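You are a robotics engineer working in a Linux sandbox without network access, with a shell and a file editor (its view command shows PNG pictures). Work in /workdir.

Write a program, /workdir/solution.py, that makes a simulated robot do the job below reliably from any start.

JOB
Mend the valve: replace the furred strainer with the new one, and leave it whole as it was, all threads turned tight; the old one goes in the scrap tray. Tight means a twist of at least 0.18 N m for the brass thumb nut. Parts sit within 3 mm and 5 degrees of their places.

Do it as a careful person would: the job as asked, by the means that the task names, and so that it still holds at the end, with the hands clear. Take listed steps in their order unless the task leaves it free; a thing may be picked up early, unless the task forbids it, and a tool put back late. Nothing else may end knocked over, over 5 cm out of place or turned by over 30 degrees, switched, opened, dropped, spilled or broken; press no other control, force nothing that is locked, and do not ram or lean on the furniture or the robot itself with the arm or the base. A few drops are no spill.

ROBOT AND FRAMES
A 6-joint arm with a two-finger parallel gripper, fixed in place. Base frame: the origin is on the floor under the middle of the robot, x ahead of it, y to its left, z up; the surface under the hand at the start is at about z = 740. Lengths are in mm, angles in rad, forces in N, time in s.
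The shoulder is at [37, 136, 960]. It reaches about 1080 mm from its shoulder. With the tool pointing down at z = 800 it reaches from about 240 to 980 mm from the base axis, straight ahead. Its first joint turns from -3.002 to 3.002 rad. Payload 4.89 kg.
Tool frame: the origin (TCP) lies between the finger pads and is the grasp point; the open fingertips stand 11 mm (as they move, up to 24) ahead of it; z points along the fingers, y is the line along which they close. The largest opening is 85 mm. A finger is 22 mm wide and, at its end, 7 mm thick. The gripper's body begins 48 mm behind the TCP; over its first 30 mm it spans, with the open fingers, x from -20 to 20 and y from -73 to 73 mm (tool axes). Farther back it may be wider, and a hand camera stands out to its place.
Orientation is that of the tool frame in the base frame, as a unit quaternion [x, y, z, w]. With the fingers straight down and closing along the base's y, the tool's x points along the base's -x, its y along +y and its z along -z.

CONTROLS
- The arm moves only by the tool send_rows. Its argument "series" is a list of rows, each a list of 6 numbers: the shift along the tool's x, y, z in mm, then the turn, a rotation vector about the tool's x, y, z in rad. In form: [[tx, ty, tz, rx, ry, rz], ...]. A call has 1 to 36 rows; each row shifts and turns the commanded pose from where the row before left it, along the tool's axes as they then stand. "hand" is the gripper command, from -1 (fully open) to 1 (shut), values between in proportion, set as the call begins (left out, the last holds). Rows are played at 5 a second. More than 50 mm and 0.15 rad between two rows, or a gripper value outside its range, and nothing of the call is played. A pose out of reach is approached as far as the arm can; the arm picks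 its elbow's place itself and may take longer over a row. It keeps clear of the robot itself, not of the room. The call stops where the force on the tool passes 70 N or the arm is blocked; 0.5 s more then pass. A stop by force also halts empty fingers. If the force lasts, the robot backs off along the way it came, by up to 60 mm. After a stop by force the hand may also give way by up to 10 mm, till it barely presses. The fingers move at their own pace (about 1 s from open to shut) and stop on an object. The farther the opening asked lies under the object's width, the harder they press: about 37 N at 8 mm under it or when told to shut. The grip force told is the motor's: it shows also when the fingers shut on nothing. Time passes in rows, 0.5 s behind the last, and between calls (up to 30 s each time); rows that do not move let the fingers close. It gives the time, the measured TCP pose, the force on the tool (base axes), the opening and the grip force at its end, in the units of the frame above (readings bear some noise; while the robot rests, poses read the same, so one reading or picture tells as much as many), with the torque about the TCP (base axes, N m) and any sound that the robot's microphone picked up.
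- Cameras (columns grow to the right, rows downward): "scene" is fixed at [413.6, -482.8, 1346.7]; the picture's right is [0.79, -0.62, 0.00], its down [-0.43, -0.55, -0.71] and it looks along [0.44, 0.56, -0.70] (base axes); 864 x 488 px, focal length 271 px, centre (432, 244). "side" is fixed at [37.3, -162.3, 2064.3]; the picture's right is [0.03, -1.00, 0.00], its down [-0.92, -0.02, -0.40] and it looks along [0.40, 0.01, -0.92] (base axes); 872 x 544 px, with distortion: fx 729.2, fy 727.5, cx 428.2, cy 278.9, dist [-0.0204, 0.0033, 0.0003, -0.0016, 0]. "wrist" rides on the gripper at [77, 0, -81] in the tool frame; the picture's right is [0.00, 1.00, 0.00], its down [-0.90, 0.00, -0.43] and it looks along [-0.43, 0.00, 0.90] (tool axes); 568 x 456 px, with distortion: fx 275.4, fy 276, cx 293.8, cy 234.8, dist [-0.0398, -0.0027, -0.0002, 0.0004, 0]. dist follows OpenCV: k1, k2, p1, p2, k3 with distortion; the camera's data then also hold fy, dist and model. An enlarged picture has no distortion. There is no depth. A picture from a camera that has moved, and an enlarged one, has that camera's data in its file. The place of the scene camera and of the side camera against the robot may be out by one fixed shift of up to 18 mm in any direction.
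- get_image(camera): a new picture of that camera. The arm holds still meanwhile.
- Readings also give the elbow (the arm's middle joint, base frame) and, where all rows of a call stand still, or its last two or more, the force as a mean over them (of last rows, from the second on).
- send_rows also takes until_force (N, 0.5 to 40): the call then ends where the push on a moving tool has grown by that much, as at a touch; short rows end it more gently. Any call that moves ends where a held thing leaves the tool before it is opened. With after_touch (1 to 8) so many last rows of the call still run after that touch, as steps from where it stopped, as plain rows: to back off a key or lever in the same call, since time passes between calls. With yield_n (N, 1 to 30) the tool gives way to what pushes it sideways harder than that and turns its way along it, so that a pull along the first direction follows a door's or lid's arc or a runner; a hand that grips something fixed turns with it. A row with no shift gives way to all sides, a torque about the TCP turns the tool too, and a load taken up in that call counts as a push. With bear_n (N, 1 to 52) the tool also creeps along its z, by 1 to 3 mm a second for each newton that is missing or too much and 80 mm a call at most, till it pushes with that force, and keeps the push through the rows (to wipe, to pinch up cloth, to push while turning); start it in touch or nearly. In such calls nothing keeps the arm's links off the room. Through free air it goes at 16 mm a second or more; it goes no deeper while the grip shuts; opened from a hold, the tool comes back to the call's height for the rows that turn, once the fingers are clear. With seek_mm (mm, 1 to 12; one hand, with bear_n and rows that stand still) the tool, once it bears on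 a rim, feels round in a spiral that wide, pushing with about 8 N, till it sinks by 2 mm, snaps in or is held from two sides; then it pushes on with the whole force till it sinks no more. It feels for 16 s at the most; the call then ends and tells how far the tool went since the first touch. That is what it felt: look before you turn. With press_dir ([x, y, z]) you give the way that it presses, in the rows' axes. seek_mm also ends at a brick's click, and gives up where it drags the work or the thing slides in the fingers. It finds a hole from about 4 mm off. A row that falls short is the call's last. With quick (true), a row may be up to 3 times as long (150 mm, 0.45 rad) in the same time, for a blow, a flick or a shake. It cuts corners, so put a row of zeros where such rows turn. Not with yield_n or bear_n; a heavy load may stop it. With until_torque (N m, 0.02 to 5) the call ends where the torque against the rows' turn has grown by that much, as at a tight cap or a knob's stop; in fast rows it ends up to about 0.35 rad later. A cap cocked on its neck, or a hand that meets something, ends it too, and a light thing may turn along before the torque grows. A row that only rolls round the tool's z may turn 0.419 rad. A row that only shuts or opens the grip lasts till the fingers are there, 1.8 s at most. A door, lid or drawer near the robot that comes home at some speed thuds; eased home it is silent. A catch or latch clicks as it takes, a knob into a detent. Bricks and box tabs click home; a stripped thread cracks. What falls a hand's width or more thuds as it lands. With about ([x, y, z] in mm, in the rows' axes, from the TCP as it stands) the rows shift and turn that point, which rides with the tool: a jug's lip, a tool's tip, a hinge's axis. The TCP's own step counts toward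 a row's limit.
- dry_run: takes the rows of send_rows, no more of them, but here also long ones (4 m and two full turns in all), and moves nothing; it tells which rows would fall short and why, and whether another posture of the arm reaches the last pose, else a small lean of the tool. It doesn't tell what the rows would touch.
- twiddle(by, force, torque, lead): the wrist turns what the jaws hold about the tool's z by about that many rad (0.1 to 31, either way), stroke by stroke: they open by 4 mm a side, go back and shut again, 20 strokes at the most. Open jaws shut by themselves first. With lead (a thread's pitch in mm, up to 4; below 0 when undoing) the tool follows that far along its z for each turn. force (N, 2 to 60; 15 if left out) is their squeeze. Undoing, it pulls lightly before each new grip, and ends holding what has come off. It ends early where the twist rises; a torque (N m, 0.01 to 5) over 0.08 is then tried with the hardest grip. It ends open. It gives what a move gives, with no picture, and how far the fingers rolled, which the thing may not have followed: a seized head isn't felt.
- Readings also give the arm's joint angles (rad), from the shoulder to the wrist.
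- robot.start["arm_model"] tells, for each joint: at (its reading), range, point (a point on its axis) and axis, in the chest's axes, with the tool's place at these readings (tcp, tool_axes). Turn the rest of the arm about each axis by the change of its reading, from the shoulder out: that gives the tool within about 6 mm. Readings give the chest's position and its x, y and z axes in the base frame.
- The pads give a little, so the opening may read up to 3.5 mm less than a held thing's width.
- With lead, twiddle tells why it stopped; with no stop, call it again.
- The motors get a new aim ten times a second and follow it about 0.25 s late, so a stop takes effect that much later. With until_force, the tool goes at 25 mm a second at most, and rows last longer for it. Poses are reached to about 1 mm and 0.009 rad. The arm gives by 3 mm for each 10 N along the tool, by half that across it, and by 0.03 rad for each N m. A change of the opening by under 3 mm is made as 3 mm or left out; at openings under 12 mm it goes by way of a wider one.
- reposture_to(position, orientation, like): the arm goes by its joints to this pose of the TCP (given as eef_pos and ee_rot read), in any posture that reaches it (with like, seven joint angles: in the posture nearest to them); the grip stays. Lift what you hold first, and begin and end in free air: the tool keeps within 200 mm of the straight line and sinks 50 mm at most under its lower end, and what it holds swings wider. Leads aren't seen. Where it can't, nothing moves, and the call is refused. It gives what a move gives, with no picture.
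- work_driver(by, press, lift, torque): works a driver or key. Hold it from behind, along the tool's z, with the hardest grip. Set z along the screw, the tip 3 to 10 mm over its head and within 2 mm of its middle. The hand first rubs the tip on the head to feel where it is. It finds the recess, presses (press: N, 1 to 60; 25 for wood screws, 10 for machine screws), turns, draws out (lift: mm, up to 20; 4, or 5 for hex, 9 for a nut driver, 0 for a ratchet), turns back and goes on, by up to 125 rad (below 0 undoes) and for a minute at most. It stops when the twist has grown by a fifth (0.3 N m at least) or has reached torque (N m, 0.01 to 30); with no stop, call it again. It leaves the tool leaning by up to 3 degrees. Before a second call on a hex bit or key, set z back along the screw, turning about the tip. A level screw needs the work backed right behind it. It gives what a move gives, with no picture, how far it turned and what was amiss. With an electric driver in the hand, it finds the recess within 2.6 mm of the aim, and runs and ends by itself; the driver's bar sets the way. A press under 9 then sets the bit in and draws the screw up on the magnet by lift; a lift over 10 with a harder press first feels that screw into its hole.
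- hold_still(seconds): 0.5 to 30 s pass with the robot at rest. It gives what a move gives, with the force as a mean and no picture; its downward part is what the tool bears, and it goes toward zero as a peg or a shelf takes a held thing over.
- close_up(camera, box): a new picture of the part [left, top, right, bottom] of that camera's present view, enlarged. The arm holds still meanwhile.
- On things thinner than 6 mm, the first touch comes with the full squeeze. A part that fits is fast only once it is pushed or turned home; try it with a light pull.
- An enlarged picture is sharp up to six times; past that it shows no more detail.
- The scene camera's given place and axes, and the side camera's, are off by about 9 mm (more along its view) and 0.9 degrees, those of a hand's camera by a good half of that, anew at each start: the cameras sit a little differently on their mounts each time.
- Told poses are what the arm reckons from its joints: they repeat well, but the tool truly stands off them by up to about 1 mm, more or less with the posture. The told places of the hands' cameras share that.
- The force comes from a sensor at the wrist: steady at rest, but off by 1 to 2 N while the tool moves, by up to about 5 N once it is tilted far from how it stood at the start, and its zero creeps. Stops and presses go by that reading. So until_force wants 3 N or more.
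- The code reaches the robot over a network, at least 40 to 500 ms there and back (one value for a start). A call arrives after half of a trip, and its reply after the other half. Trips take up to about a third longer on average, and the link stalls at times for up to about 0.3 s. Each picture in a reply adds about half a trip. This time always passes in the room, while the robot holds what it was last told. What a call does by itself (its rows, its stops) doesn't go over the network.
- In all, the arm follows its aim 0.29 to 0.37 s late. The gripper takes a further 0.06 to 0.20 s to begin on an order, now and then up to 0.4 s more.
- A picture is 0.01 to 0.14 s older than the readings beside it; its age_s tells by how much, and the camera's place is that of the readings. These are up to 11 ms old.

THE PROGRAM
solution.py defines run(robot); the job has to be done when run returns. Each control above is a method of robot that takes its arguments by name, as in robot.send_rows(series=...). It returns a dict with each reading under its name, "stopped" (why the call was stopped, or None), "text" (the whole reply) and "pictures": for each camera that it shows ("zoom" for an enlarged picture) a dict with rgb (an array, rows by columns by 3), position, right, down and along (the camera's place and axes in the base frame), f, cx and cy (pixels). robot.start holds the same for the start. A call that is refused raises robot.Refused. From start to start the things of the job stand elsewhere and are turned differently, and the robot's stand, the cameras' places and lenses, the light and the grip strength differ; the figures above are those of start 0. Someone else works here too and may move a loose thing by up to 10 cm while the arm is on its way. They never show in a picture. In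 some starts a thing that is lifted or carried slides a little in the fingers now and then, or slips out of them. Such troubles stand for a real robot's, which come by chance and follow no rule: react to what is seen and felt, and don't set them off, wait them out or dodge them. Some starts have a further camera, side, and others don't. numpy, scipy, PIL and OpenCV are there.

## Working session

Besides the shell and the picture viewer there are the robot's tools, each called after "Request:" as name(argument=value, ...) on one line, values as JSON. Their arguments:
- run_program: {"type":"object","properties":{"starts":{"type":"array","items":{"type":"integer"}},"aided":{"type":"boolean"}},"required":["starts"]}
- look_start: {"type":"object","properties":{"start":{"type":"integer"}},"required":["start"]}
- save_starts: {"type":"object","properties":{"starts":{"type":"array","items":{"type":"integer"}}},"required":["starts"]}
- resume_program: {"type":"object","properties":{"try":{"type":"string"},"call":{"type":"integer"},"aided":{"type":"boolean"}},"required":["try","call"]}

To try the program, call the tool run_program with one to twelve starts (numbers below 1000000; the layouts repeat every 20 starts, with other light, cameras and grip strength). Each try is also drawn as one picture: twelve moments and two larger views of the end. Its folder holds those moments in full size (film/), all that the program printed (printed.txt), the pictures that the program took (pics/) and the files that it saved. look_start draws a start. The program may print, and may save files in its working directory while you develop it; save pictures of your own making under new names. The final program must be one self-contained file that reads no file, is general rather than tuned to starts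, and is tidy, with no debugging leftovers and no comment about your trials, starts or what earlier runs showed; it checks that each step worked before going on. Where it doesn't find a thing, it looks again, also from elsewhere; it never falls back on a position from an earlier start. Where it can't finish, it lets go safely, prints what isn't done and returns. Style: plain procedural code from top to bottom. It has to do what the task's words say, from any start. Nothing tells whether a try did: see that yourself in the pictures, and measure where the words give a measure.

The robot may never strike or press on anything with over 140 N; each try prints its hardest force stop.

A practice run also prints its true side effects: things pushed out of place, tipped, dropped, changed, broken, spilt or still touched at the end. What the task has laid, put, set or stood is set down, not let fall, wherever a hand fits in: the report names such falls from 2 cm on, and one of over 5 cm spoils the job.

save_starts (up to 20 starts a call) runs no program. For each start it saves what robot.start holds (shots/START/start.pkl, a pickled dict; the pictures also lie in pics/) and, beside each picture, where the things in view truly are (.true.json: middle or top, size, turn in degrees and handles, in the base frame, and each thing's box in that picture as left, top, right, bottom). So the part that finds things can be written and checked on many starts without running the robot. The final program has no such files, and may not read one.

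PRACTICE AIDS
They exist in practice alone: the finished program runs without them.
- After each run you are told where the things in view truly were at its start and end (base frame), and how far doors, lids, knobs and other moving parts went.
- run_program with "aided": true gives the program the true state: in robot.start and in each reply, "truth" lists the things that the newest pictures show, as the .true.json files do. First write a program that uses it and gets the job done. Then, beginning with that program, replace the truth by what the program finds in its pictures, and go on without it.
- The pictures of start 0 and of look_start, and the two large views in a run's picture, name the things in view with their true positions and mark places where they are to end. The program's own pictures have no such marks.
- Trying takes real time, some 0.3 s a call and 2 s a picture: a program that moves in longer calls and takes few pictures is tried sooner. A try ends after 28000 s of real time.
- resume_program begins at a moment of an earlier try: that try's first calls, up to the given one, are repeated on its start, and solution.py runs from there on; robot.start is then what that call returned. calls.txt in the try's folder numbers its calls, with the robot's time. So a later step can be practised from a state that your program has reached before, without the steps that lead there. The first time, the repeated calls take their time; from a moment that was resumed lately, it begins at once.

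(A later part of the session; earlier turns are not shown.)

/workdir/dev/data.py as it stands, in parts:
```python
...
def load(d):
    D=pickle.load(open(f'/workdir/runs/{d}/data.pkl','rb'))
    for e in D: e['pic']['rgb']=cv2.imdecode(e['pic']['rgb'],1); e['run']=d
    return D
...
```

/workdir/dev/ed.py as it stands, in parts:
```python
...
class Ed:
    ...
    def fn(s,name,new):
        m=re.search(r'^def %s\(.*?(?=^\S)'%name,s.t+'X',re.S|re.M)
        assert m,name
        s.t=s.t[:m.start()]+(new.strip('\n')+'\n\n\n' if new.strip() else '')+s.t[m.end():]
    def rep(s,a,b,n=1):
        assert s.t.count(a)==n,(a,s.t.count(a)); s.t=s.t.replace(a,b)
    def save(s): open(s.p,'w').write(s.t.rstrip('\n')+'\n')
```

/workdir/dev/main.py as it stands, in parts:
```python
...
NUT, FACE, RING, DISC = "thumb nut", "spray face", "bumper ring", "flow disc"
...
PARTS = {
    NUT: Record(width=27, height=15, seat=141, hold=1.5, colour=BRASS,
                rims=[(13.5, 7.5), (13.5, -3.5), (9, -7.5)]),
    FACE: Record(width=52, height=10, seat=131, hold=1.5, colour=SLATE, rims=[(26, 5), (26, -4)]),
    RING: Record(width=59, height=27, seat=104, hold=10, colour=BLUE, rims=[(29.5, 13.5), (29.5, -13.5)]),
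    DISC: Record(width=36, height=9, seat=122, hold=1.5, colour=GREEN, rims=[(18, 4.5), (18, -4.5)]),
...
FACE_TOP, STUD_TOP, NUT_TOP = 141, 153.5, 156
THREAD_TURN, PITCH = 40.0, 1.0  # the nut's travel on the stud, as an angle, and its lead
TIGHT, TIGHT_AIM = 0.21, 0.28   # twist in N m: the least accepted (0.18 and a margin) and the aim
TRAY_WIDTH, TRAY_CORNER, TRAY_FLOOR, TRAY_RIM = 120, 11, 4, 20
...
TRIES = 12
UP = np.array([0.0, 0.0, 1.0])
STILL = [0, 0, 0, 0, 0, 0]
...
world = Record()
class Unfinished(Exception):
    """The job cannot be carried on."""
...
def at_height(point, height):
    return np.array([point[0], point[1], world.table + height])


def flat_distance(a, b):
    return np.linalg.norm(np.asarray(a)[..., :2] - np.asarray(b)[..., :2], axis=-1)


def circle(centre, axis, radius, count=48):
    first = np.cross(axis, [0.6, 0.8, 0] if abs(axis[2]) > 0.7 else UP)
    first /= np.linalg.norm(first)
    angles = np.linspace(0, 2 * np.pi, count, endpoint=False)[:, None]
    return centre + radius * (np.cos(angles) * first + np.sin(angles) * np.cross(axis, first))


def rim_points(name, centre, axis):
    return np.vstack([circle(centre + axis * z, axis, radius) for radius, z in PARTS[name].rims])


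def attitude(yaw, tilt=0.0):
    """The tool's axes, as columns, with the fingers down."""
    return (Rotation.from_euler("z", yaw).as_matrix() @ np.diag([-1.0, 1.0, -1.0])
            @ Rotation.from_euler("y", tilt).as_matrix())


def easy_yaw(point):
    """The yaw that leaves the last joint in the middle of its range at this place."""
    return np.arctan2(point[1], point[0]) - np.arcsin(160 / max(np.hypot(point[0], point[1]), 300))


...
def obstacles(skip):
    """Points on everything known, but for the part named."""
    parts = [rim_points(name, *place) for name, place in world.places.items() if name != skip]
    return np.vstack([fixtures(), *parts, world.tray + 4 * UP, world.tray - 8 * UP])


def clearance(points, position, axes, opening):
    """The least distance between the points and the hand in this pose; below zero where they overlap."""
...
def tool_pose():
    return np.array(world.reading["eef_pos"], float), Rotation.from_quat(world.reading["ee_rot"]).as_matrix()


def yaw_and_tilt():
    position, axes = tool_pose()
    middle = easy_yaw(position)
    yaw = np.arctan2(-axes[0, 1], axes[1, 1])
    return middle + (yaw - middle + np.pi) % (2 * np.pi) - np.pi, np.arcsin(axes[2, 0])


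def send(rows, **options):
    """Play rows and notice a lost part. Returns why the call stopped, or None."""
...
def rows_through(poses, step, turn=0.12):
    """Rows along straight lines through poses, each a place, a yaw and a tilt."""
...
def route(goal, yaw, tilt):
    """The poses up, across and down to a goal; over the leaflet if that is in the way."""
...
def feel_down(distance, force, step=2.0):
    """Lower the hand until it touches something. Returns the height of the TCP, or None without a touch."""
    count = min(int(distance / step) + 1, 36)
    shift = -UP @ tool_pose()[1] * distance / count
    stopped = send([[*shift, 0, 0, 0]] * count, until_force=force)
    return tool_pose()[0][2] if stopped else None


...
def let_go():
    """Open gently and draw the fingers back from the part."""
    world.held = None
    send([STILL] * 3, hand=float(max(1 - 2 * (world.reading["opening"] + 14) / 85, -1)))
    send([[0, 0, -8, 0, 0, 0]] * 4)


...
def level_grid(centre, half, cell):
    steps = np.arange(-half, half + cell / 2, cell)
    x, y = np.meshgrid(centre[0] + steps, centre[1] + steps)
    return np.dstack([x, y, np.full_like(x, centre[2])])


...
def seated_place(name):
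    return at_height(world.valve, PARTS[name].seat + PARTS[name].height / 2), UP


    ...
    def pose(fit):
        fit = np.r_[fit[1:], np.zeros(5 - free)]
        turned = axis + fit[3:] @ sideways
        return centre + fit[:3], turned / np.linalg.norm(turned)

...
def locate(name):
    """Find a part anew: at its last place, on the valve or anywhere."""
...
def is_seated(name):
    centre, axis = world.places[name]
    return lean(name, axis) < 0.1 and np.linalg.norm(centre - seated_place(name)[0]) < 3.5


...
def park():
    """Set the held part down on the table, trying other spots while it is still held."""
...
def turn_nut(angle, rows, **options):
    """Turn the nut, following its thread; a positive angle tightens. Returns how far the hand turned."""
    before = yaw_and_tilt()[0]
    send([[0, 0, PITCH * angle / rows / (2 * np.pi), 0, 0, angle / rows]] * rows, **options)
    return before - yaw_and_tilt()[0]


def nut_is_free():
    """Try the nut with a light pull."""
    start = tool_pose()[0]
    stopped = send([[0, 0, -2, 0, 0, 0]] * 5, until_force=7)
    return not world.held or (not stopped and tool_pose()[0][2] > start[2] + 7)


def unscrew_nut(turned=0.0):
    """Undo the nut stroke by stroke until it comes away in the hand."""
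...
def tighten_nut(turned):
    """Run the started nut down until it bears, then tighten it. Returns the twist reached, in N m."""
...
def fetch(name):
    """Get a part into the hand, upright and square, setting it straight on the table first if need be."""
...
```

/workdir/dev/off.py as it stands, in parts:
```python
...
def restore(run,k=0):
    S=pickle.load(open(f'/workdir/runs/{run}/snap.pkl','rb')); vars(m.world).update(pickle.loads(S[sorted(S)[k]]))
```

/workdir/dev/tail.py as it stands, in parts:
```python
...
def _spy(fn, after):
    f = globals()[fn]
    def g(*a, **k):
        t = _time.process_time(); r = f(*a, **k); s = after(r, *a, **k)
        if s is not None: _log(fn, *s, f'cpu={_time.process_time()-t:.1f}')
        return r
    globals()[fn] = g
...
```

```bash
cd /workdir; sed -n 780,1090p dev/main.py; cat dev/tail.py
```

```text
def take_hold(name):
    """Shut the jaws on a part and note how it sits in them. Returns whether they hold it."""
    if not squeeze(name):
        let_go()
        return False
    position, axes = tool_pose()
    centre, axis = world.places[name]
    axis = axis @ axes if name == NUT or axis @ axes[:, 2] < 0 else -axis @ axes
    world.held = Record(name=name, centre=(centre - position) @ axes * [1, 0, 1], axis=axis)
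    return True


def pick(name, check=True):
    """Take a part from its noted place, after a last close look. Returns whether it is in the hand."""
    centre, axis = world.places[name]
    if flat_distance(world.tray, centre).min() < 70:
        find_tray()
    yaw, tilt = plan_grip(name)
    axes = attitude(yaw, tilt)
    set_jaws(PARTS[name].width + JAW_SLACK)
    if not travel(grip_position(name, centre, axis, axes) - HOVER * axes[:, 2], yaw, tilt):
        return False
    if check and not on_stud(name):
        fits = [fit_pose(name, [blob], centre, axis, 2) for blob in part_blobs(name, look(centre, 55), centre)[:1]]
        if not fits or fits[0].error > 1.0 or flat_distance(fits[0].place[0], centre) > 4:
            return False
        world.places[name] = centre, axis = fits[0].place
    position = grip_position(name, centre, axis, axes)
    move(position - 22 * axes[:, 2], yaw, tilt, step=12)
    if not move(position, yaw, tilt, step=4, until_force=8):
        short = np.linalg.norm(tool_pose()[0] - position)
        send([[0, 0, -2 if short < 8 else -25, 0, 0, 0]])
        if short >= 8:
            return False
    return take_hold(name)


def resting_tilt():
    """The hand's tilt that stands the held part upright or, failing that, lays it on its side or its top.

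    Also returns whether the part is then upright."""
    upright = np.arctan2(world.held.axis[0], -world.held.axis[2])
    quarters = max(np.ceil((abs(upright) - MAX_TILT - 0.3) / (np.pi / 2)), 0)
    return np.clip(upright - np.sign(upright) * quarters * np.pi / 2, -MAX_TILT, MAX_TILT), quarters == 0


def plan_set_down(spots, floor):
    """The first of the spots that the hand can reach freely: the part's middle there, the yaw and the tilt.

    A part that will not stand upright yet needs room to be taken again from the other side."""
    held = world.held
    tilt, upright = resting_tilt()
    points = obstacles(held.name)
    for spot in spots:
        for turn in (0, 0.8, -0.8, 1.6, -1.6) if upright else (1.6, -1.6, 0.8, -0.8, 0):
            yaw = easy_yaw(spot) + turn
            depth = -rim_points(held.name, np.zeros(3), attitude(yaw, tilt) @ held.axis)[:, 2].min()
            centre = at_height(spot, floor + depth)
            poses = [(centre - attitude(yaw, slope) @ held.centre, slope)
                     for slope in ([tilt] if upright else [tilt, -MAX_TILT, MAX_TILT])]
            if all(clearance(points, position + lift * UP, attitude(yaw, slope), PARTS[held.name].width + 14) > 12
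                   for position, slope in poses for lift in (0, 50, 100)) \
                    and all(reachable(position + 14 * UP, yaw, slope, -20 * UP) for position, slope in poses):
                return centre, yaw, tilt
    raise Unfinished(f"there is no room to set the {held.name} down")


def set_down(spots, floor=0):
    """Set the held part down at one of the spots. Returns whether it was let go there after a touch."""
    held = world.held
    centre, yaw, tilt = plan_set_down(spots, floor)
    position = centre - attitude(yaw, tilt) @ held.centre
    touch = feel_down(28, 4) if travel(position + 14 * UP, yaw, tilt) else None
    if not world.held:
        return False
    if touch is None or touch > position[2] + 9:
        world.blocked.append(centre)
        return False
    world.places[held.name] = (centre, attitude(yaw, tilt) @ held.axis)
    let_go()
    return True


def park():
    """Set the held part down on the table, trying other spots while it is still held."""
    for _ in range(4):
        if world.held and set_down(free_spots(world.held.name)):
            return True
    if world.held:
        raise Unfinished(f"the {world.held.name} could not be set down")
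    return False


def lower_onto_stud(name, rest, yaw):
    """Thread the held part onto the stud until its underside rests at this height. Returns whether it does."""
    offset = attitude(yaw) @ world.held.centre
    seated = at_height(world.valve, rest + PARTS[name].height / 2) - offset
    above = STUD_TOP + 6 - rest
    if not travel(seated + above * UP, yaw):
        return False
    touch = feel_down(above + 9, 8)
    for _ in range(2):
        if world.held and touch is not None and touch > seated[2] + 2.5:
            send([STILL] * 10, bear_n=12, seek_mm=4)
            touch = tool_pose()[0][2]
    return bool(world.held) and touch is not None and touch <= seated[2] + 2.5


# ---------------------------------------------------------------- the nut

def grip_nut(turned_up, yaw):
    """Take a new hold of the nut, so many rad up from its seat. Returns the twist that the free wrist read."""
    world.held = None
    world.places[NUT] = (seated_place(NUT)[0] + UP * PITCH * np.clip(turned_up, 0, THREAD_TURN) / (2 * np.pi), UP)
    position = grip_position(NUT, *world.places[NUT], attitude(yaw))
    set_jaws(PARTS[NUT].width + JAW_SLACK)
    move(position + 5 * UP, yaw_and_tilt()[0])
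    roll = yaw_and_tilt()[0] - yaw
    count = int(abs(roll) / 0.4) + 1
    send([[0, 0, 0, 0, 0, roll / count]] * count + [STILL])
    zero = world.reading["wrist_torque"][2] / 2
    move(position, yaw, step=3)
    zero += world.reading["wrist_torque"][2] / 2
    if not take_hold(NUT):
        raise Unfinished("the nut could not be gripped on the valve")
    return zero


def turn_nut(angle, rows, **options):
    """Turn the nut, following its thread; a positive angle tightens. Returns how far the hand turned."""
    before = yaw_and_tilt()[0]
    send([[0, 0, PITCH * angle / rows / (2 * np.pi), 0, 0, angle / rows]] * rows, **options)
    return before - yaw_and_tilt()[0]


def nut_is_free():
    """Try the nut with a light pull."""
    start = tool_pose()[0]
    stopped = send([[0, 0, -2, 0, 0, 0]] * 5, until_force=7)
    return not world.held or (not stopped and tool_pose()[0][2] > start[2] + 7)


def unscrew_nut(turned=0.0):
    """Undo the nut stroke by stroke until it comes away in the hand."""
    yaw = easy_yaw(world.valve) - 2
    travel(at_height(world.valve, TRAVEL), yaw)
    for _ in range(20):
        grip_nut(turned, yaw)
        turned -= turn_nut(-4, 12)
        if turned > 0.7 * THREAD_TURN and nut_is_free():
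            return
    raise Unfinished("the nut did not come off")


def start_nut():
    """Set the held nut on the stud and turn it until the thread holds it. Returns the angle turned, or None."""
    yaw = easy_yaw(world.valve) + 2
    for _ in range(2):
        if not world.held or not lower_onto_stud(NUT, PARTS[NUT].seat + PITCH * THREAD_TURN / (2 * np.pi), yaw):
            return None
        turned = turn_nut(4, 20, until_torque=0.15)
        if not nut_is_free():
            return turned
    return None


def final_twist(zero):
    """Tighten in small steps, until the aim is felt or the pads slip. Returns the twist that two readings bear out."""
    twists = [0.0, 0.0]
    for _ in range(26):
        turn_nut(0.15, 1)
        twists.append(world.reading["wrist_torque"][2] - zero)
        twist = sorted(twists)[-2]
        if twist >= TIGHT_AIM or (twist >= TIGHT and max(twists[-8:]) < twist):
            break
    return twist


def tighten_nut(turned):
    """Run the started nut down until it bears, then tighten it. Returns the twist reached, in N m."""
    yaw = easy_yaw(world.valve) + 2
    twist, bears = 0.0, False
    for _ in range(18):
        zero = grip_nut(THREAD_TURN - turned, yaw)
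        if bears:
            twist = final_twist(zero)
            bears = twist > 0.1
            if twist >= TIGHT:
                break
        else:
            turned += turn_nut(4, 20, until_torque=0.12)
            bears = bool(world.reading["stopped"])
    let_go()
    return twist


# ---------------------------------------------------------------- the steps of the job

def take_off(name):
    """Bring a part from the valve to the table."""
    for attempt in range(TRIES):
        if (world.held or pick(name, check=attempt % 3 < 2)) and park():
            return
        locate(name)
        if stands_on_table(name):
            return
    raise Unfinished(f"the {name} could not be taken off")


def in_tray(name):
    centre = world.places[name][0]
    inside = cv2.pointPolygonTest(world.tray[:, :2].astype(np.float32), (float(centre[0]), float(centre[1])), True)
    return inside > 15 and centre[2] < world.table + TRAY_RIM


def scrap(name):
    """Bring a part from the valve into the scrap tray."""
    find_tray()
    for attempt in range(TRIES):
        placed = pick(name, check=attempt % 3 < 2) and set_down([world.tray.mean(axis=0)], TRAY_FLOOR)
        park()
        locate(name)
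        find_tray()
        if placed and in_tray(name):
            return
    raise Unfinished(f"the {name} could not be put in the tray")


def fetch(name):
    """Get a part into the hand, upright and square, setting it straight on the table first if need be."""
    for attempt in range(TRIES):
        locate(name)
        if pick(name, check=attempt % 3 < 2):
            if -world.held.axis[2] > 0.998 and abs(world.held.centre[0]) < 3:
                return
            park()
    raise Unfinished(f"the {name} could not be picked up")


def put_on(name):
    """Bring a part onto its seat on the valve."""
    for _ in range(TRIES):
        fetch(name)
        if lower_onto_stud(name, PARTS[name].seat, easy_yaw(world.valve)):
            world.places[name] = seated_place(name)
            let_go()
            return
        park()
    raise Unfinished(f"the {name} could not be seated")


def screw_on_nut():
    """Bring the nut onto the stud and tighten it down on the spray face."""
    for _ in range(TRIES):
        fetch(NUT)
        turned = start_nut()
        if turned is None:
            park()
            continue
        if tighten_nut(turned) < TIGHT:
            raise Unfinished("the nut did not get tight")
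        locate(NUT)
        if is_seated(NUT):
            return
        unscrew_nut((world.places[NUT][0][2] - seated_place(NUT)[0][2]) * 2 * np.pi / PITCH)
        park()
    raise Unfinished("the nut could not be screwed on")


def take_off_nut():
    unscrew_nut()
    if not world.held:
        locate(NUT)
    take_off(NUT)


def withdraw():
    """Set down whatever is still held and take the open hand up and away."""
    if world.held:
        try:
            park()
        except Unfinished:
            feel_down(min(tool_pose()[0][2] - world.table, 300), 5, step=9)
            let_go()
    rise(ABOVE_CARD)
    set_jaws(85)


def run(robot):
    vars(world).update(robot=robot, reading=robot.start, table=740.0, valve=None, mount=np.zeros(6), held=None,
                       places={}, card=np.zeros((0, 3)), tray=np.zeros((0, 3)), blocked=[])
    position, axes = tool_pose()
    world.camera = make_view(robot.start["pictures"]["wrist"])
    world.camera.eye, world.camera.axes = (world.camera.eye - position) @ axes, world.camera.axes @ axes

    steps = [("find the valve", find_valve), ("measure the valve", calibrate), ("survey the table", survey),
             (f"take off the {NUT}", take_off_nut)]
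    steps += [(f"take off the {name}", lambda name=name: take_off(name)) for name in (FACE, RING, DISC)]
    steps += [(f"scrap the {OLD}", lambda: scrap(OLD))]
    steps += [(f"put on the {name}", lambda name=name: put_on(name)) for name in (NEW, DISC, RING, FACE)]
    steps += [(f"tighten the {NUT}", screw_on_nut)]
    for index, (_, step) in enumerate(steps):
        try:
            step()
        except (Unfinished, robot.Refused) as reason:
            print(f"Stopped: {reason}. Not done: " + ", ".join(label for label, _ in steps[index:]) + ".")
            break
    else:
        print("The valve is mended and its nut is tight; the furred strainer is in the scrap tray.")
    withdraw()


# ======================================================== development logging
import time as _time, traceback as _tb, pickle as _pk
np.set_printoptions(precision=2, suppress=True, linewidth=200)
_LOG = []; _T = {}; _N = [0]; _SNAP = {}
_TN = {NUT:'brass thumb nut', FACE:'spray face', RING:'blue bumper ring', DISC:'flow disc', OLD:'furred strainer', NEW:'new strainer'}
def _log(*a):
    _LOG.append(f"[{_N[0]} t={world.reading['clock']:.0f}] " + ' '.join(str(x) for x in a))
class _Wrap:
    def __init__(s, r): s.r = r; s.start = r.start; s.Refused = r.Refused
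    def __getattr__(s, k):
        f = getattr(s.r, k)
        def g(**kw):
            r = f(**kw); _N[0] += 1
            for o in r.get('truth') or []: _T[o['name']] = o
            st = r.get('stopped')
            if r.get('heard') or (st and 'until_force' not in kw and 'until_torque' not in kw) or (st and 'left the tool' in st):
                _log('   !!', k, {a: b for a, b in kw.items() if a != 'series'}, st, r.get('heard'), r.get('eef_pos'), r.get('ft_force'), r.get('opening'))
            if 'seek_mm' in kw: _log('   SEEK', st, r['eef_pos'], [l for l in r['text'].split('\n') if 'touch' in l or 'sank' in l])
            return r
        return g
def _tr(name):
    o = _T.get(_TN[name]); return '' if not o else f"truth {o['centre']} tilt {o['tilt']}"
def _spy(fn, after):
    f = globals()[fn]
    def g(*a, **k):
        t = _time.process_time(); r = f(*a, **k); s = after(r, *a, **k)
        if s is not None: _log(fn, *s, f'cpu={_time.process_time()-t:.1f}')
        return r
    globals()[fn] = g
def _snap(r, *a):
    _SNAP[_N[0]] = _pk.dumps({k: v for k, v in vars(world).items() if k not in ('robot', 'reading')}); return a
_spy('valve_candidates', lambda r, *a: [np.round(r)])
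_spy('find_valve', lambda r: [world.valve, _tr(NUT)])
_spy('nozzles', lambda r, *a: [len(r.radii), r.centre] if r else ['none'])
_spy('solve_mount', lambda r, *a: [world.mount[:3], np.degrees(world.mount[3:]), world.valve, round(world.table, 2)])
_spy('find_card', lambda r, *a: [len(r), r[0], r[-1]] if len(r) else ['NONE'])
_spy('tray_outline', lambda r, *a: [r.mean(0), _T.get('scrap tray', {}).get('top')] if r is not None else ['NONE'])
_spy('map_table', lambda r, *a: [len(world.spots)])
_spy('part_candidates', lambda r, n, *a: [n, np.round(r).tolist()])
_spy('fit_part', lambda r, n, *a: ['  ', n, *r.place, round(r.error, 2)])
_spy('fit_pose', lambda r, n, s, c, a, free: ['   hover', n, r.place[0] - c, round(r.error, 2), _tr(n)] if free == 2 else None)
_spy('measure', lambda r, n, near, **k: [n, r, near, _tr(n)])
_spy('plan_grip', lambda r, n: [n, round(r[0] - easy_yaw(world.places[n][0]), 2), round(r[1], 2)])
_spy('pick', lambda r, n, **k: [n, r, world.held and world.held.centre, world.reading['opening'], world.reading['finger_force'], _tr(n)])
_spy('feel_down', lambda r, *a, **k: [r, world.reading['ft_force']])
_spy('set_down', lambda r, *a: [r, tool_pose()[0]])
_spy('lower_onto_stud', lambda r, n, rest, yaw: [n, r, tool_pose()[0], world.held and round(tool_pose()[0][2] - world.held.centre[2] - PARTS[n].height / 2 - world.table - rest, 1), _tr(n)])
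_spy('turn_nut', lambda r, *a, **k: [round(r, 2), world.reading['wrist_torque'], world.reading['ft_force'], world.reading['eef_pos'], bool(world.reading['stopped'])])
_spy('nut_is_free', lambda r: [r, world.reading['ft_force'], world.reading['eef_pos']])
_spy('tighten_nut', lambda r, *a: [r])
for _f in ('survey', 'take_off', 'scrap', 'put_on', 'screw_on_nut'): _spy(_f, _snap)
_run = run
def run(robot):
    try: _run(_Wrap(robot))
    except BaseException: print(_tb.format_exc()[-900:])
    open('log.txt', 'w').write('\n'.join(_LOG) + '\n'); _pk.dump(_SNAP, open('snap.pkl', 'wb'))
```

```bash
cd /workdir; for d in runs/023_* runs/021_* runs/019_*; do echo == $d; grep -n -E '!!|SEEK|False|tighten_nut' $d/log.txt | grep -v -E 'turn_nut|nut_is_free' | cut -c1-230; done; ls runs/023_start104 runs/023_start104/film
```

```text
== runs/023_start101
126:[378 t=684] tighten_nut 0.31 cpu=0.1
== runs/023_start102
47:[146 t=246]    !! send_rows {} stopped in row 12: the held thing left the tool; the commanded pose is now the measured one thud [550.5, 190.8, 949.2] [-0.5, 0.0, -0.1] 47.2
48:[146 t=249] set_down False [550.5 190.8 949.2] cpu=0.0
130:[382 t=679] tighten_nut 0.32 cpu=0.1
== runs/023_start103
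37:[115 t=210]    !! send_rows {} stopped in row 3: the held thing left the tool; the commanded pose is now the measured one thud [560.3, -659.9, 949.7] [1.0, 0.7, -0.3] 16.8
38:[115 t=211] set_down False [ 560.3 -659.9  949.7] cpu=0.0
40:[120 t=221] measure thumb nut False [ 560.3  -659.9   749.74] truth [626.0, -632.0, 751.0] tilt 39 cpu=0.6
117:[319 t=616]    !! send_rows {} stopped in row 6: the held thing left the tool; the commanded pose is now the measured one None [529.9, -507.7, 864.2] [0.7, 0.8, 0.3] 16.8
118:[319 t=618] lower_onto_stud thumb nut False [ 529.9 -507.7  864.2] None truth [499.0, -527.0, 747.0] tilt 180 cpu=0.0
165:[475 t=936] tighten_nut 0.29000000000000004 cpu=0.1
== runs/023_start104
83:[243 t=429] pick bumper ring False None 70.9 0.0 truth [438.0, -218.0, 754.0] tilt 0 cpu=0.4
107:[306 t=537]    !! send_rows {} stopped in row 15: the held thing left the tool; the commanded pose is now the measured one thud [626.2, -38.2, 950.0] [-0.5, 0.7, 0.0] 16.6
108:[306 t=541] lower_onto_stud thumb nut False [626.2 -38.2 950. ] None truth [621.0, 203.0, 755.0] tilt 87 cpu=0.0
109:[308 t=543]    !! send_rows {} None thud, thud, thud [569.5, -43.0, 949.6] [0.3, 1.0, 0.4] 85.3
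110:[311 t=551] measure thumb nut False [626.2  -38.2  749.64] truth [1041.0, 967.0, 14.0] tilt 90 cpu=0.1
111:[315 t=556] measure thumb nut False [659.01 -39.22 888.14] truth [1041.0, 967.0, 14.0] tilt 90 cpu=0.1
== runs/023_start105
83:[243 t=427] pick bumper ring False None 70.8 0.1 truth [750.0, 139.0, 754.0] tilt 0 cpu=0.5
127:[388 t=689] tighten_nut 0.28 cpu=0.1
== runs/023_start106
40:[130 t=222]    !! send_rows {} stopped in row 5: the held thing left the tool; the commanded pose is now the measured one None [508.8, 10.9, 948.6] [-0.2, 0.8, -1.3] 41.5
41:[130 t=223] set_down False [508.8  10.9 948.6] cpu=0.0
42:[135 t=230] measure spray face False [508.8   10.9  749.74] truth [509.0, 10.0, 876.0] tilt 0 cpu=0.1
90:[266 t=475]    !! send_rows {} stopped in row 5: the held thing left the tool; the commanded pose is now the measured one None [596.7, 183.8, 844.0] [-0.2, 0.7, -1.2] 49.6
91:[266 t=476] lower_onto_stud bumper ring False [596.7 183.8 844. ] None truth [599.0, 179.0, 754.0] tilt 0 cpu=0.0
136:[410 t=743] tighten_nut 0.29 cpu=0.1
== runs/021_start0
85:[249 t=495]    !! send_rows {} stopped in row 9: the held thing left the tool; the commanded pose is now the measured one thud [534.1, -77.9, 949.8] [-0.7, 0.3, 0.3] 48.9
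86:[249 t=498] lower_onto_stud bumper ring False [534.1 -77.9 949.8] None truth [673.0, -61.0, 755.0] tilt 2 cpu=0.0
87:[254 t=506] measure bumper ring False [534.1  -77.9  749.64] truth [674.0, -58.0, 754.0] tilt 0 cpu=0.1
148:[432 t=864] tighten_nut (np.float64(39.53159366336905), 0.31) cpu=0.2
== runs/019_start0
35:[115 t=218]    !! send_rows {} stopped in row 13: the held thing left the tool; the commanded pose is now the measured one thud, thud [442.5, -170.3, 949.6] [0.3, 0.3, 0.5] 15.1
36:[115 t=221] set_down False [ 442.5 -170.3  949.6] cpu=0.1
41:[131 t=251] pick thumb nut False None 34.0 0.1 truth [402.0, -317.0, 747.0] tilt 180 cpu=0.1
45:[149 t=285] pick thumb nut False None 30.5 0.0 truth [387.0, -291.0, 747.0] tilt 180 cpu=0.2
90:[283 t=542] pick flow disc False None 40.5 0.0 truth [642.0, -246.0, 744.0] tilt 0 cpu=0.3
104:[320 t=614]    !! send_rows {} stopped in row 9: the held thing left the tool; the commanded pose is now the measured one None [644.2, -38.7, 915.5] [0.6, 0.1, 0.6] 49.1
105:[320 t=616] lower_onto_stud bumper ring False [644.2 -38.7 915.5] None truth [634.0, -39.0, 754.0] tilt 0 cpu=0.0
126:[373 t=723] pick thumb nut False None 43.2 0.1 truth [406.0, -222.0, 754.0] tilt 90 cpu=0.0
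130:[384 t=742] pick thumb nut False None 42.9 0.1 truth [406.0, -222.0, 754.0] tilt 90 cpu=0.0
134:[395 t=762] pick thumb nut False None 43.5 0.0 truth [406.0, -222.0, 754.0] tilt 90 cpu=0.0
138:[406 t=782] pick thumb nut False None 43.2 0.0 truth [406.0, -222.0, 754.0] tilt 90 cpu=0.0
142:[417 t=802] pick thumb nut False None 43.2 0.0 truth [406.0, -222.0, 754.0] tilt 90 cpu=0.0
146:[428 t=822] pick thumb nut False None 43.2 0.1 truth [406.0, -222.0, 754.0] tilt 90 cpu=0.0
150:[439 t=842] pick thumb nut False None 43.5 0.1 truth [406.0, -222.0, 754.0] tilt 90 cpu=0.0
154:[450 t=862] pick thumb nut False None 42.9 0.0 truth [406.0, -222.0, 754.0] tilt 90 cpu=0.0
158:[461 t=881] pick thumb nut False None 43.5 0.0 truth [406.0, -222.0, 754.0] tilt 90 cpu=0.0
162:[472 t=901] pick thumb nut False None 43.5 0.0 truth [406.0, -222.0, 754.0] tilt 90 cpu=0.0
166:[483 t=920] pick thumb nut False None 42.9 0.0 truth [406.0, -222.0, 754.0] tilt 90 cpu=0.0
170:[494 t=941] pick thumb nut False None 43.5 0.0 truth [406.0, -222.0, 754.0] tilt 90 cpu=0.0
runs/023_start104:
calls.txt
film
film.png
log.txt
pics
printed.txt
snap.pkl
solution.py

runs/023_start104/film:
00_0s.png
01_25s.png
02_58s.png
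03_84s.png
04_109s.png
05_140s.png
06_185s.png
07_234s.png
08_295s.png
09_367s.png
10_482s.png
11_576s.png
```

View /workdir/runs/023_start104/film.png

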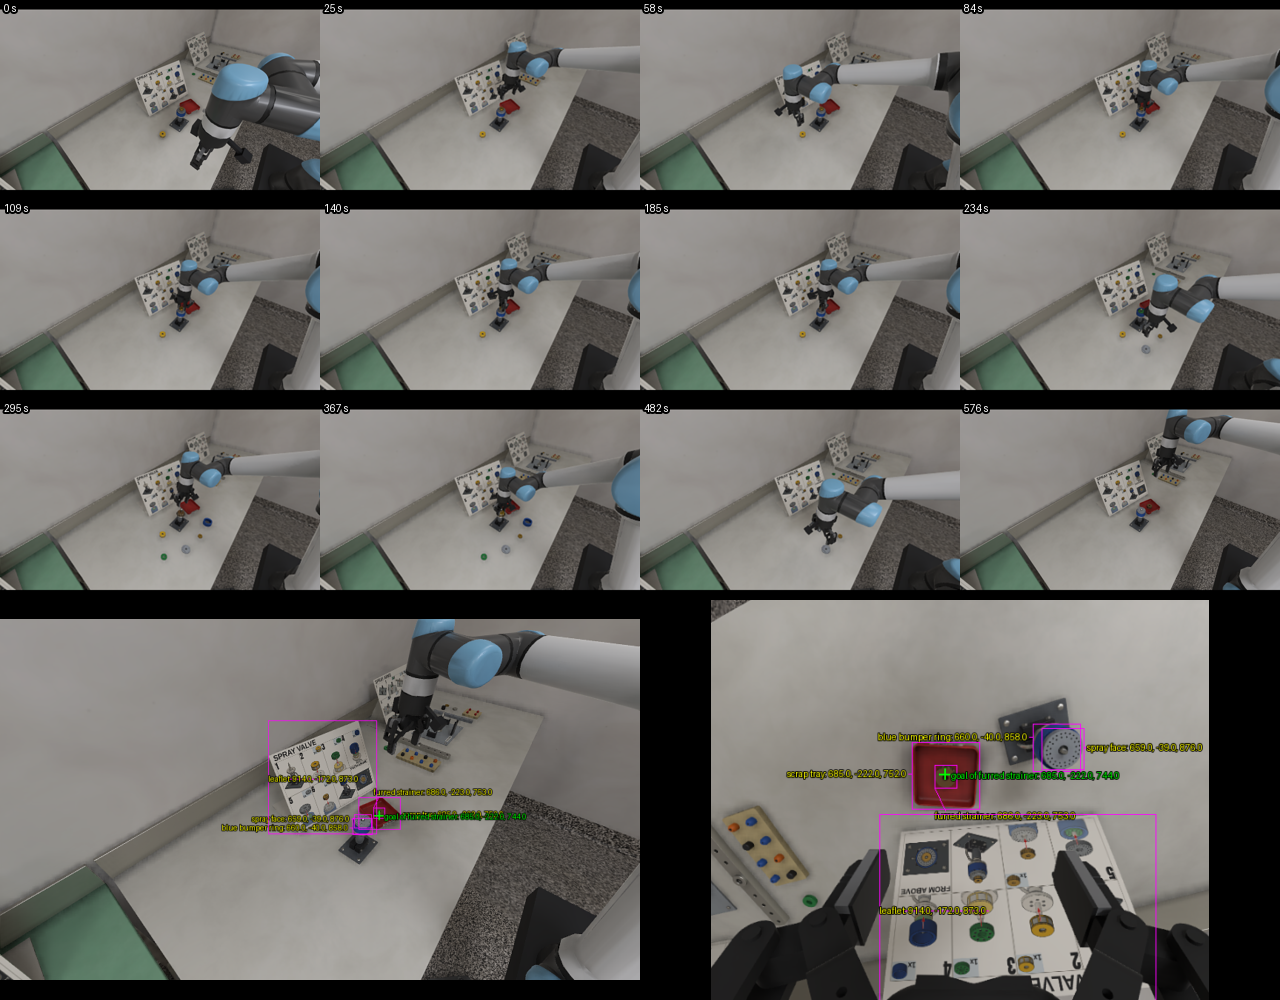

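```bash
cd /workdir; python3 - <<'E'
import json,glob,collections
c=collections.Counter()
for s in range(20):
    names=set()
    for f in glob.glob(f'shots/{s}/pics/*.true.json'):
        d=json.load(open(f))
        L=d if isinstance(d,list) else d.get('things',d)
        for o in L: names.add(o['name'])
    c.update(names)
print(c)
print(json.dumps(L)[:1500])
E
cat dev/ed.py dev/mkres.py dev/b1.py dev/off.py dev/build.sh
```

```text
Counter({'spray face': 20, 'scrap tray': 20, 'blue bumper ring': 20, 'brass thumb nut': 20, 'new strainer': 20, 'leaflet': 2})
[{"name": "new strainer", "centre": [585.0, 194.0, 749.0], "size": [40.0, 40.0, 18.0], "yaw": -164.0, "tilt": 0, "foot_top_z": [740.0, 758.0], "box": [506, 238, 518, 249]}, {"name": "blue bumper ring", "centre": [559.0, 60.0, 858.0], "size": [59.0, 59.0, 27.0], "yaw": -90.0, "tilt": 0, "foot_top_z": [844.0, 871.0], "box": [523, 239, 545, 257]}, {"name": "spray face", "centre": [559.0, 60.0, 876.0], "size": [52.0, 52.0, 10.0], "yaw": -90.0, "tilt": 0, "foot_top_z": [871.0, 881.0], "box": [526, 235, 545, 249]}, {"name": "brass thumb nut", "centre": [559.0, 60.0, 889.0], "size": [27.0, 27.0, 15.0], "yaw": -90.0, "tilt": 0, "foot_top_z": [881.0, 896.0], "box": [531, 234, 542, 243]}, {"name": "scrap tray", "top": [461.0, -188.0, 744.0], "size": [114.0, 114.0], "yaw": -64.0}]
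import re
class Ed:
    def __init__(s,p='/workdir/dev/main.py'): s.p=p; s.t=open(p).read()
    def fn(s,name,new):
        m=re.search(r'^def %s\(.*?(?=^\S)'%name,s.t+'X',re.S|re.M)
        assert m,name
        s.t=s.t[:m.start()]+(new.strip('\n')+'\n\n\n' if new.strip() else '')+s.t[m.end():]
    def rep(s,a,b,n=1):
        assert s.t.count(a)==n,(a,s.t.count(a)); s.t=s.t.replace(a,b)
    def save(s): open(s.p,'w').write(s.t.rstrip('\n')+'\n')
import sys,pickle,base64,zlib
# mkres.py run key bodyfile : solution.py that restores the snapshot and runs body(robot)
run,key,body=sys.argv[1:4]
S=pickle.load(open(f'/workdir/runs/{run}/snap.pkl','rb')); k=max(x for x in S if x<=int(key)); print('snapshots',sorted(S),'using',k)
w=pickle.loads(S[k]); c=w['camera']; c.hsv=None; c.grey=(c.grey*0).astype('uint8')
blob=base64.b64encode(zlib.compress(pickle.dumps(w))).decode()
open('/workdir/solution.py','w').write(open('/workdir/dev/main.py').read()+open('/workdir/dev/tail.py').read()+open(body).read()+f'''
def _run(robot):
    import base64,zlib
    vars(world).update(_pk.loads(zlib.decompress(base64.b64decode("{blob}"))),robot=robot,reading=robot.start)
    body(robot)
''')
def body(robot):
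    def rep(tag):
        r=world.reading; o=_T.get('brass thumb nut',{})
        _log(tag,'hand',round(np.degrees(yaw_and_tilt()[0]),1),'nut',o.get('yaw'),o.get('centre'),'T',r['wrist_torque'],'F',r['ft_force'],r['eef_pos'],r['opening'],r['finger_force'],r['stopped'] and r['stopped'][:40])
    yaw=easy_yaw(world.valve)+2
    grip_nut(2,yaw); rep('grip')
    for i in range(22):
        send([[0,0,0,0,0,0.15]]); rep('step')
    grip_nut(0,yaw); rep('grip')
    for i in range(14):
        send([[0,0,0,0,0,0.1]]+[STILL]*3); rep('step+still')
    grip_nut(0,yaw-2); rep('grip')
    for i in range(16):
        send([[0,0,0,0,0,-0.15]]); rep('undo')
import main as m, pickle, json, glob, numpy as np, cv2, re, os
np.set_printoptions(precision=2,suppress=True,linewidth=200)
def pics(run):
    out=[]
    for f in sorted(glob.glob(f'/workdir/runs/{run}/pics/*.png'),key=lambda f:int(os.path.basename(f).split('_')[0])):
        if not os.path.basename(f).startswith('000'): out.append(f)
    return out
def view(f,mount=None):
    p=json.load(open(f[:-4]+'.json')); p['rgb']=cv2.imread(f)[...,::-1].copy()
    return m.remounted(m.make_view(p),m.world.mount if mount is None else mount)
def restore(run,k=0):
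    S=pickle.load(open(f'/workdir/runs/{run}/snap.pkl','rb')); vars(m.world).update(pickle.loads(S[sorted(S)[k]]))
#!/bin/bash
cd /workdir; cat dev/main.py dev/tail.py "$@" > solution.py; python3 -c "import ast;ast.parse(open('/workdir/solution.py').read())"
```

```bash
cd /workdir; ls shots | tr '\n' ' '; python3 - <<'E'
import json,glob,cv2,numpy as np,sys
sys.path.insert(0,'dev')
tiles=[]
for s in range(20):
    best=None
    for cam in ('side','scene'):
        f=f'shots/{s}/pics/000_{cam}.png'
        g=glob.glob(f'shots/{s}/pics/*{cam}.png')
        if not g: continue
        f=g[0]
        p=json.load(open(f[:-4]+'.json')); T=json.load(open(f[:-4]+'.true.json'))
        T=T if isinstance(T,list) else T['things']
        v=[o for o in T if o['name']=='spray face']
        if v: best=(f,p,v[0]['centre']); break
    f,p,c=best
    im=cv2.imread(f)
    st=np.arange(-480,480,3.0)
    X,Y=np.meshgrid(c[0]-st,c[1]-st,indexing='ij')
    P=np.dstack([X,Y,np.full_like(X,740)])
    L=(P-np.array(p['position']))@np.array([p['right'],p['down'],p['along']]).T
    px=(np.array([p['cx'],p['cy']])+p['f']*L[...,:2]/np.maximum(L[...,2:],1)).astype(np.float32)
    t=cv2.remap(im,px,None,cv2.INTER_LINEAR)
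    cv2.circle(t,(160,160),100,(0,0,255),1); cv2.putText(t,str(s),(5,20),0,0.7,(255,0,0),2)
    tiles.append(t)
cv2.imwrite('v/lay.jpg',np.vstack([np.hstack(tiles[i:i+5]) for i in range(0,20,5)]))
E
```

```text
0 1 10 11 12 13 14 15 16 17 18 19 2 3 4 5 6 7 8 9 
```

View /workdir/v/lay.jpg

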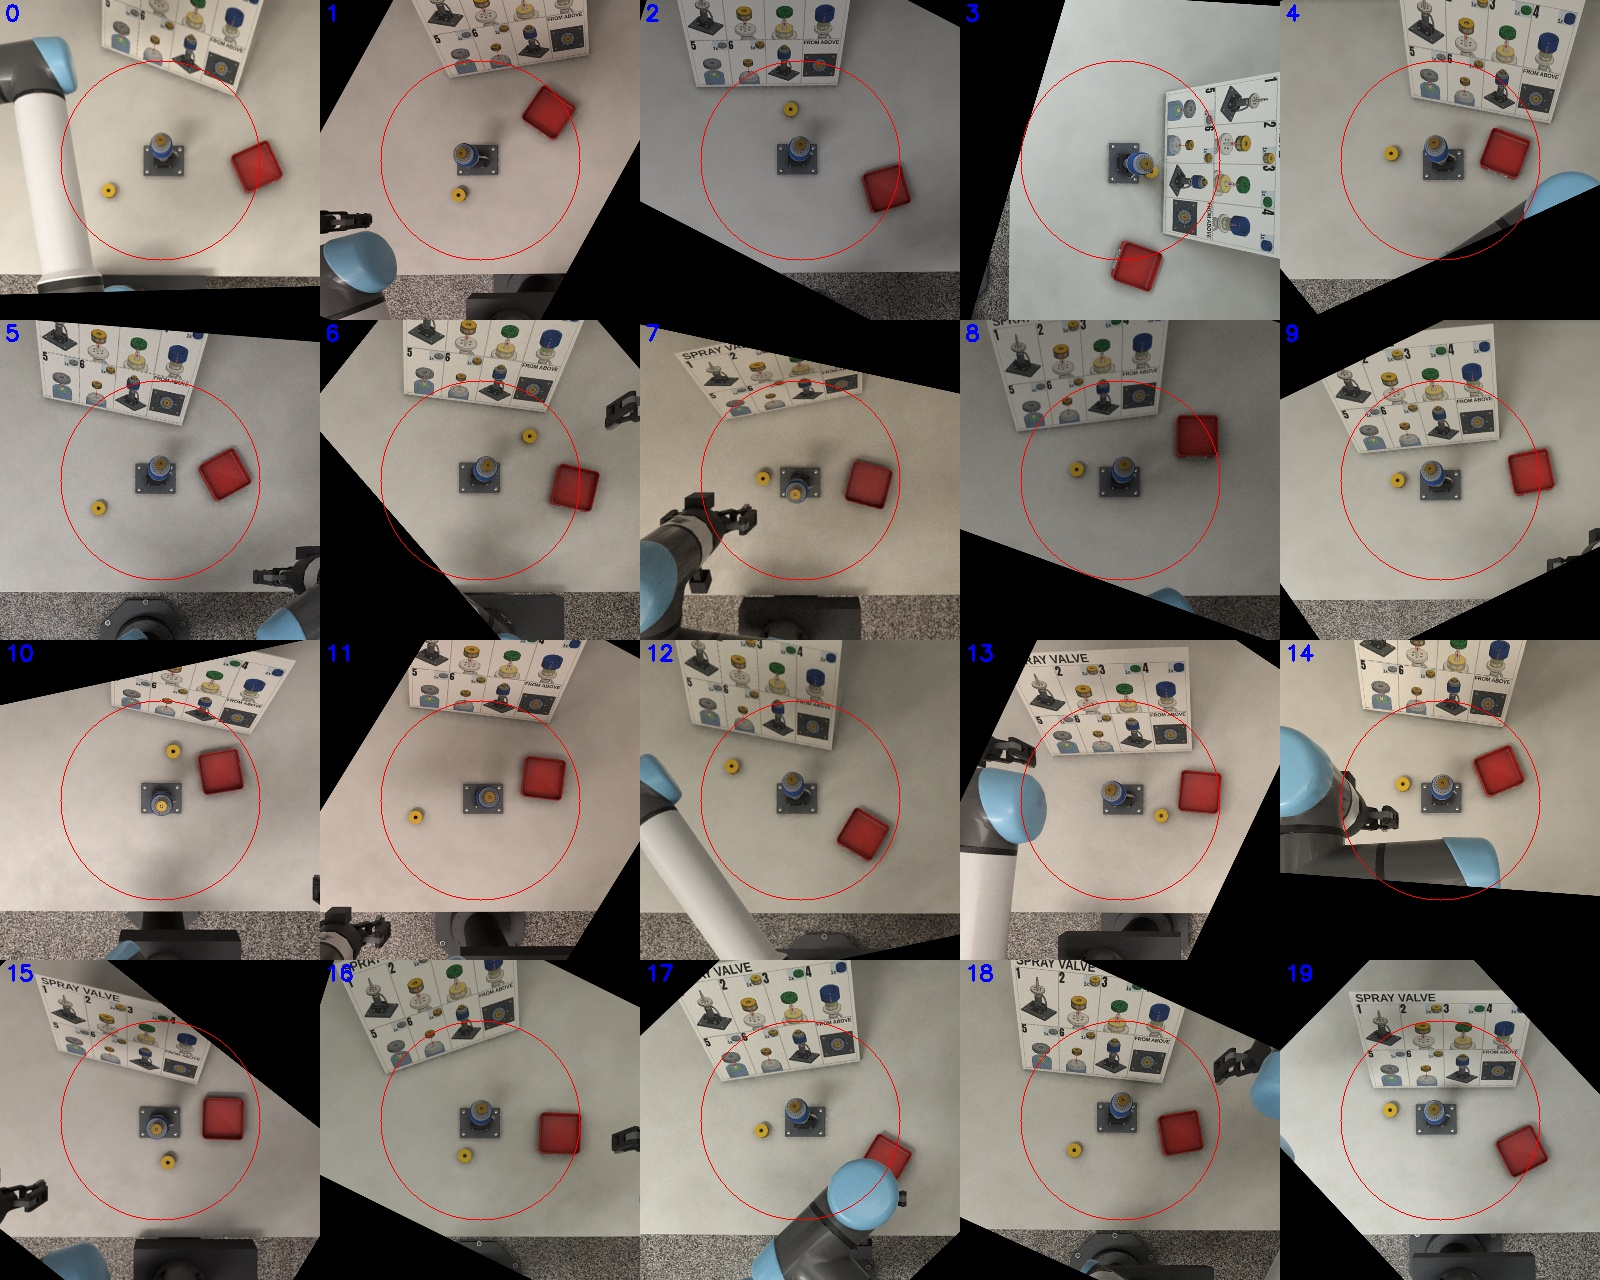

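```bash
cd /workdir/dev; cp main.py main_v023.py; python3 - <<'E'
from ed import Ed
e=Ed()
e.fn('move','''
def follow(poses, step, **options):
    """Go through poses and settle at the last. Returns whether the hand arrived."""
    rows = rows_through(poses, step) + [STILL]
    for first in range(0, len(rows), 36):
        if send(rows[first:first + 36], **options):
            return False
    return np.linalg.norm(tool_pose()[0] - poses[-1][:3]) < 4


def move(goal, yaw, tilt=0.0, step=35, **options):
    return follow([[*goal, yaw, tilt]], step, **options)
''')
e.fn('travel','''
def carrying_height(pose, points):
    """The lowest height of the TCP at which the hand and its load pass over the points in this pose."""
    held, axes = world.held, attitude(*pose[3:])
    load = rim_points(held.name, axes @ held.centre, axes @ held.axis)
    beneath = points[flat_distance(points, pose[:3] + axes @ held.centre) < PARTS[held.name].width / 2 + MARGIN]
    ground = world.table + (TRAY_RIM if flat_distance(pose, world.valve) < MAPPED else FACE_TOP)
    height = beneath[:, 2].max(initial=ground) + MARGIN - load[:, 2].min()
    while clearance(points, np.r_[pose[:2], height], axes, PARTS[held.name].width) < MARGIN:
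        height += 6
    return height


def carry(goal, yaw, tilt=0.0):
    """Take the held part to a goal, gently and low, where a slip does least harm. Returns whether it got there."""
    start, end = np.r_[tool_pose()[0], yaw_and_tilt()], np.r_[goal, yaw, tilt]
    way = np.linspace(start, end, int(max(flat_distance(start, end) / 17, *abs(end - start)[3:] / 0.11)) + 2)
    points = obstacles(world.held.name)
    heights = maximum_filter1d([carrying_height(pose, points) for pose in way], 3)
    way[:, 2] = np.minimum(np.maximum.accumulate(np.maximum(heights, start[2])),
                           np.maximum.accumulate(np.maximum(heights, end[2])[::-1])[::-1])
    way[[0, -1], 2] = np.maximum(way[[0, -1], 2], [start[2], end[2]])
    return all(follow(leg, 18) and world.held for leg in (way[:1], [*way[1:], end]))


def travel(goal, yaw, tilt=0.0):
    """Take the empty hand to a goal. Returns whether it got there."""
    return all(follow([pose], 30) for pose in route(goal, yaw, tilt))
''')
e.rep("from scipy.optimize","from scipy.ndimage import maximum_filter1d\nfrom scipy.optimize")
e.rep("JAW_SLACK = 12\n","MARGIN = 12                     # the least gap to things that the hand passes\nMAPPED = 440                    # the table is surveyed this far from the valve\nJAW_SLACK = 12\n")
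e.rep("level_grid(at_height(world.valve, 0), 440, cell)","level_grid(at_height(world.valve, 0), MAPPED, cell)")
e.rep("if travel(position + 14 * UP, yaw, tilt) else None","if carry(position + 14 * UP, yaw, tilt) else None")
e.save()
E
grep -n "travel(" main.py
```

```text
245:def travel(goal, yaw, tilt=0.0):
450:        travel(viewpoint(point, yaw, OVERVIEW), yaw)
461:            travel(at_height(500 * heading(bearing), OVERVIEW + 40), bearing)
520:        travel(at_height(point, OVERVIEW), yaw, tilt)
589:    travel(viewpoint(near, yaw, TRAVEL + 60), yaw)
710:        travel(viewpoint(near, yaw), yaw)
827:    if not travel(grip_position(name, centre, axis, axes) - HOVER * axes[:, 2], yaw, tilt):
905:    if not travel(seated + above * UP, yaw):
952:    travel(at_height(world.valve, TRAVEL), yaw)
```

```bash
cd /workdir/dev; python3 - <<'E'
from ed import Ed
e=Ed()
e.fn('carry','''
def carry(goal, yaw, tilt=0.0):
    """Take the held part to a goal, gently and low, where a slip does least harm. Returns whether it got there."""
    start, end = np.r_[tool_pose()[0], yaw_and_tilt()], np.r_[goal, yaw, tilt]
    way = np.linspace(start, end, int(max(flat_distance(start, end) / 17, *abs(end - start)[3:] / 0.11)) + 2)
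    points = obstacles(world.held.name)
    heights = maximum_filter1d([carrying_height(pose, points) for pose in way], 3)
    way[:, 2] = np.minimum(np.maximum.accumulate(heights), np.maximum.accumulate(heights[::-1])[::-1])
    return all(follow(leg, 18) and world.held for leg in (way[:1], [*way[1:], end]))
''')
e.rep('''        for turn in (0, 0.8, -0.8, 1.6, -1.6) if upright else (1.6, -1.6, 0.8, -0.8, 0):
            yaw = easy_yaw(spot) + turn
''','''        yaws = easy_yaw(spot) + np.array([1.6, -1.6, 0.8, -0.8, 0])
        for yaw in sorted(yaws, key=lambda yaw: abs(yaw - yaw_and_tilt()[0])) if upright else yaws:
''')
e.fn('lower_onto_stud','''
def lower_onto_stud(name, rest):
    """Thread the held part onto the stud until its underside rests at this height. Returns whether it does."""
    yaw = np.clip(yaw_and_tilt()[0], easy_yaw(world.valve) - 2, easy_yaw(world.valve) + 2)
    seated = at_height(world.valve, rest + PARTS[name].height / 2) - attitude(yaw) @ world.held.centre
    if np.linalg.norm(tool_pose()[0] - seated) < 2:
        return True
    above = STUD_TOP + 6 - rest
    if not carry(seated + above * UP, yaw):
        return False
    touch = feel_down(above + 9, 8)
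    for _ in range(2):
        if world.held and touch is not None and touch > seated[2] + 2.5:
            send([STILL] * 10, bear_n=12, seek_mm=4)
            touch = tool_pose()[0][2]
    return bool(world.held) and touch is not None and touch <= seated[2] + 2.5
''')
e.fn('start_nut','''
def start_nut():
    """Set the held nut on the stud and turn it until the thread holds it. Returns the angle turned, or None."""
    for _ in range(2):
        if not world.held or not lower_onto_stud(NUT, PARTS[NUT].seat + PITCH * THREAD_TURN / (2 * np.pi)):
            return None
        move(tool_pose()[0], easy_yaw(world.valve) + 2)
        turned = turn_nut(4, 20, until_torque=0.15)
        if not nut_is_free():
            return turned
    return None
''')
e.rep("lower_onto_stud(name, PARTS[name].seat, easy_yaw(world.valve))","lower_onto_stud(name, PARTS[name].seat)")
e.rep('''            return
    raise Unfinished("the nut did not come off")''','''            return
    let_go()
    raise Unfinished("the nut did not come off")''')
e.fn('screw_on_nut','''
def screw_on_nut():
    """Bring the nut onto the stud and tighten it down on the spray face."""
    for _ in range(TRIES):
        fetch(NUT)
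        turned = start_nut()
        if turned is not None:
            twist = tighten_nut(turned)
            locate(NUT)
            if is_seated(NUT) and twist >= TIGHT:
                return
            if is_seated(NUT):
                raise Unfinished(f"the nut took a twist of only {twist:.2f} N m")
            unscrew_nut((world.places[NUT][0][2] - seated_place(NUT)[0][2]) * 2 * np.pi / PITCH)
        park()
    raise Unfinished("the nut could not be screwed on")
''')
e.save()
t=Ed('tail.py')
t.rep("lambda r, n, rest, yaw:","lambda r, n, rest:")
t.rep("_spy('feel_down'","_spy('carry', lambda r, *a: [bool(r), world.reading['eef_pos'], round(yaw_and_tilt()[0] - easy_yaw(tool_pose()[0]), 2)])\n_spy('feel_down'")
t.save()
E
./build.sh; cat > /tmp/c.py <<'E'
from off import *
restore('023_start101',1)
w=m.world
print(w.valve,w.places)
from scipy.spatial.transform import Rotation as R
def fake(p,yaw): w.reading=dict(eef_pos=list(p),ee_rot=R.from_matrix(m.attitude(yaw)).as_quat().tolist())
def follow(leg,step): print(np.c_[m.flat_distance(np.array(leg),w.valve),np.array(leg)[:,2]-w.table].round().T); return True
m.follow=follow
for name in (m.NUT,m.FACE):
    w.held=m.Record(name=name,centre=np.array([0,0,19.]),axis=np.array([0,0,-1.]))
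    p=w.places[m.NUT][0]+[0,0,19]
    fake(p,m.easy_yaw(p))
    import time;t=time.time()
    m.carry(m.at_height(w.valve,185),m.easy_yaw(p)); print(time.time()-t)
E
PYTHONPATH=. python3 /tmp/c.py
```

```text
Traceback (most recent call last):
  File "/tmp/c.py", line 1, in <module>
    from off import *
  File "/workdir/dev/off.py", line 1, in <module>
    import main as m, pickle, json, glob, numpy as np, cv2, re, os
  File "/workdir/dev/main.py", line 9, in <module>
    import cv2
ModuleNotFoundError: No module named 'cv2'
```

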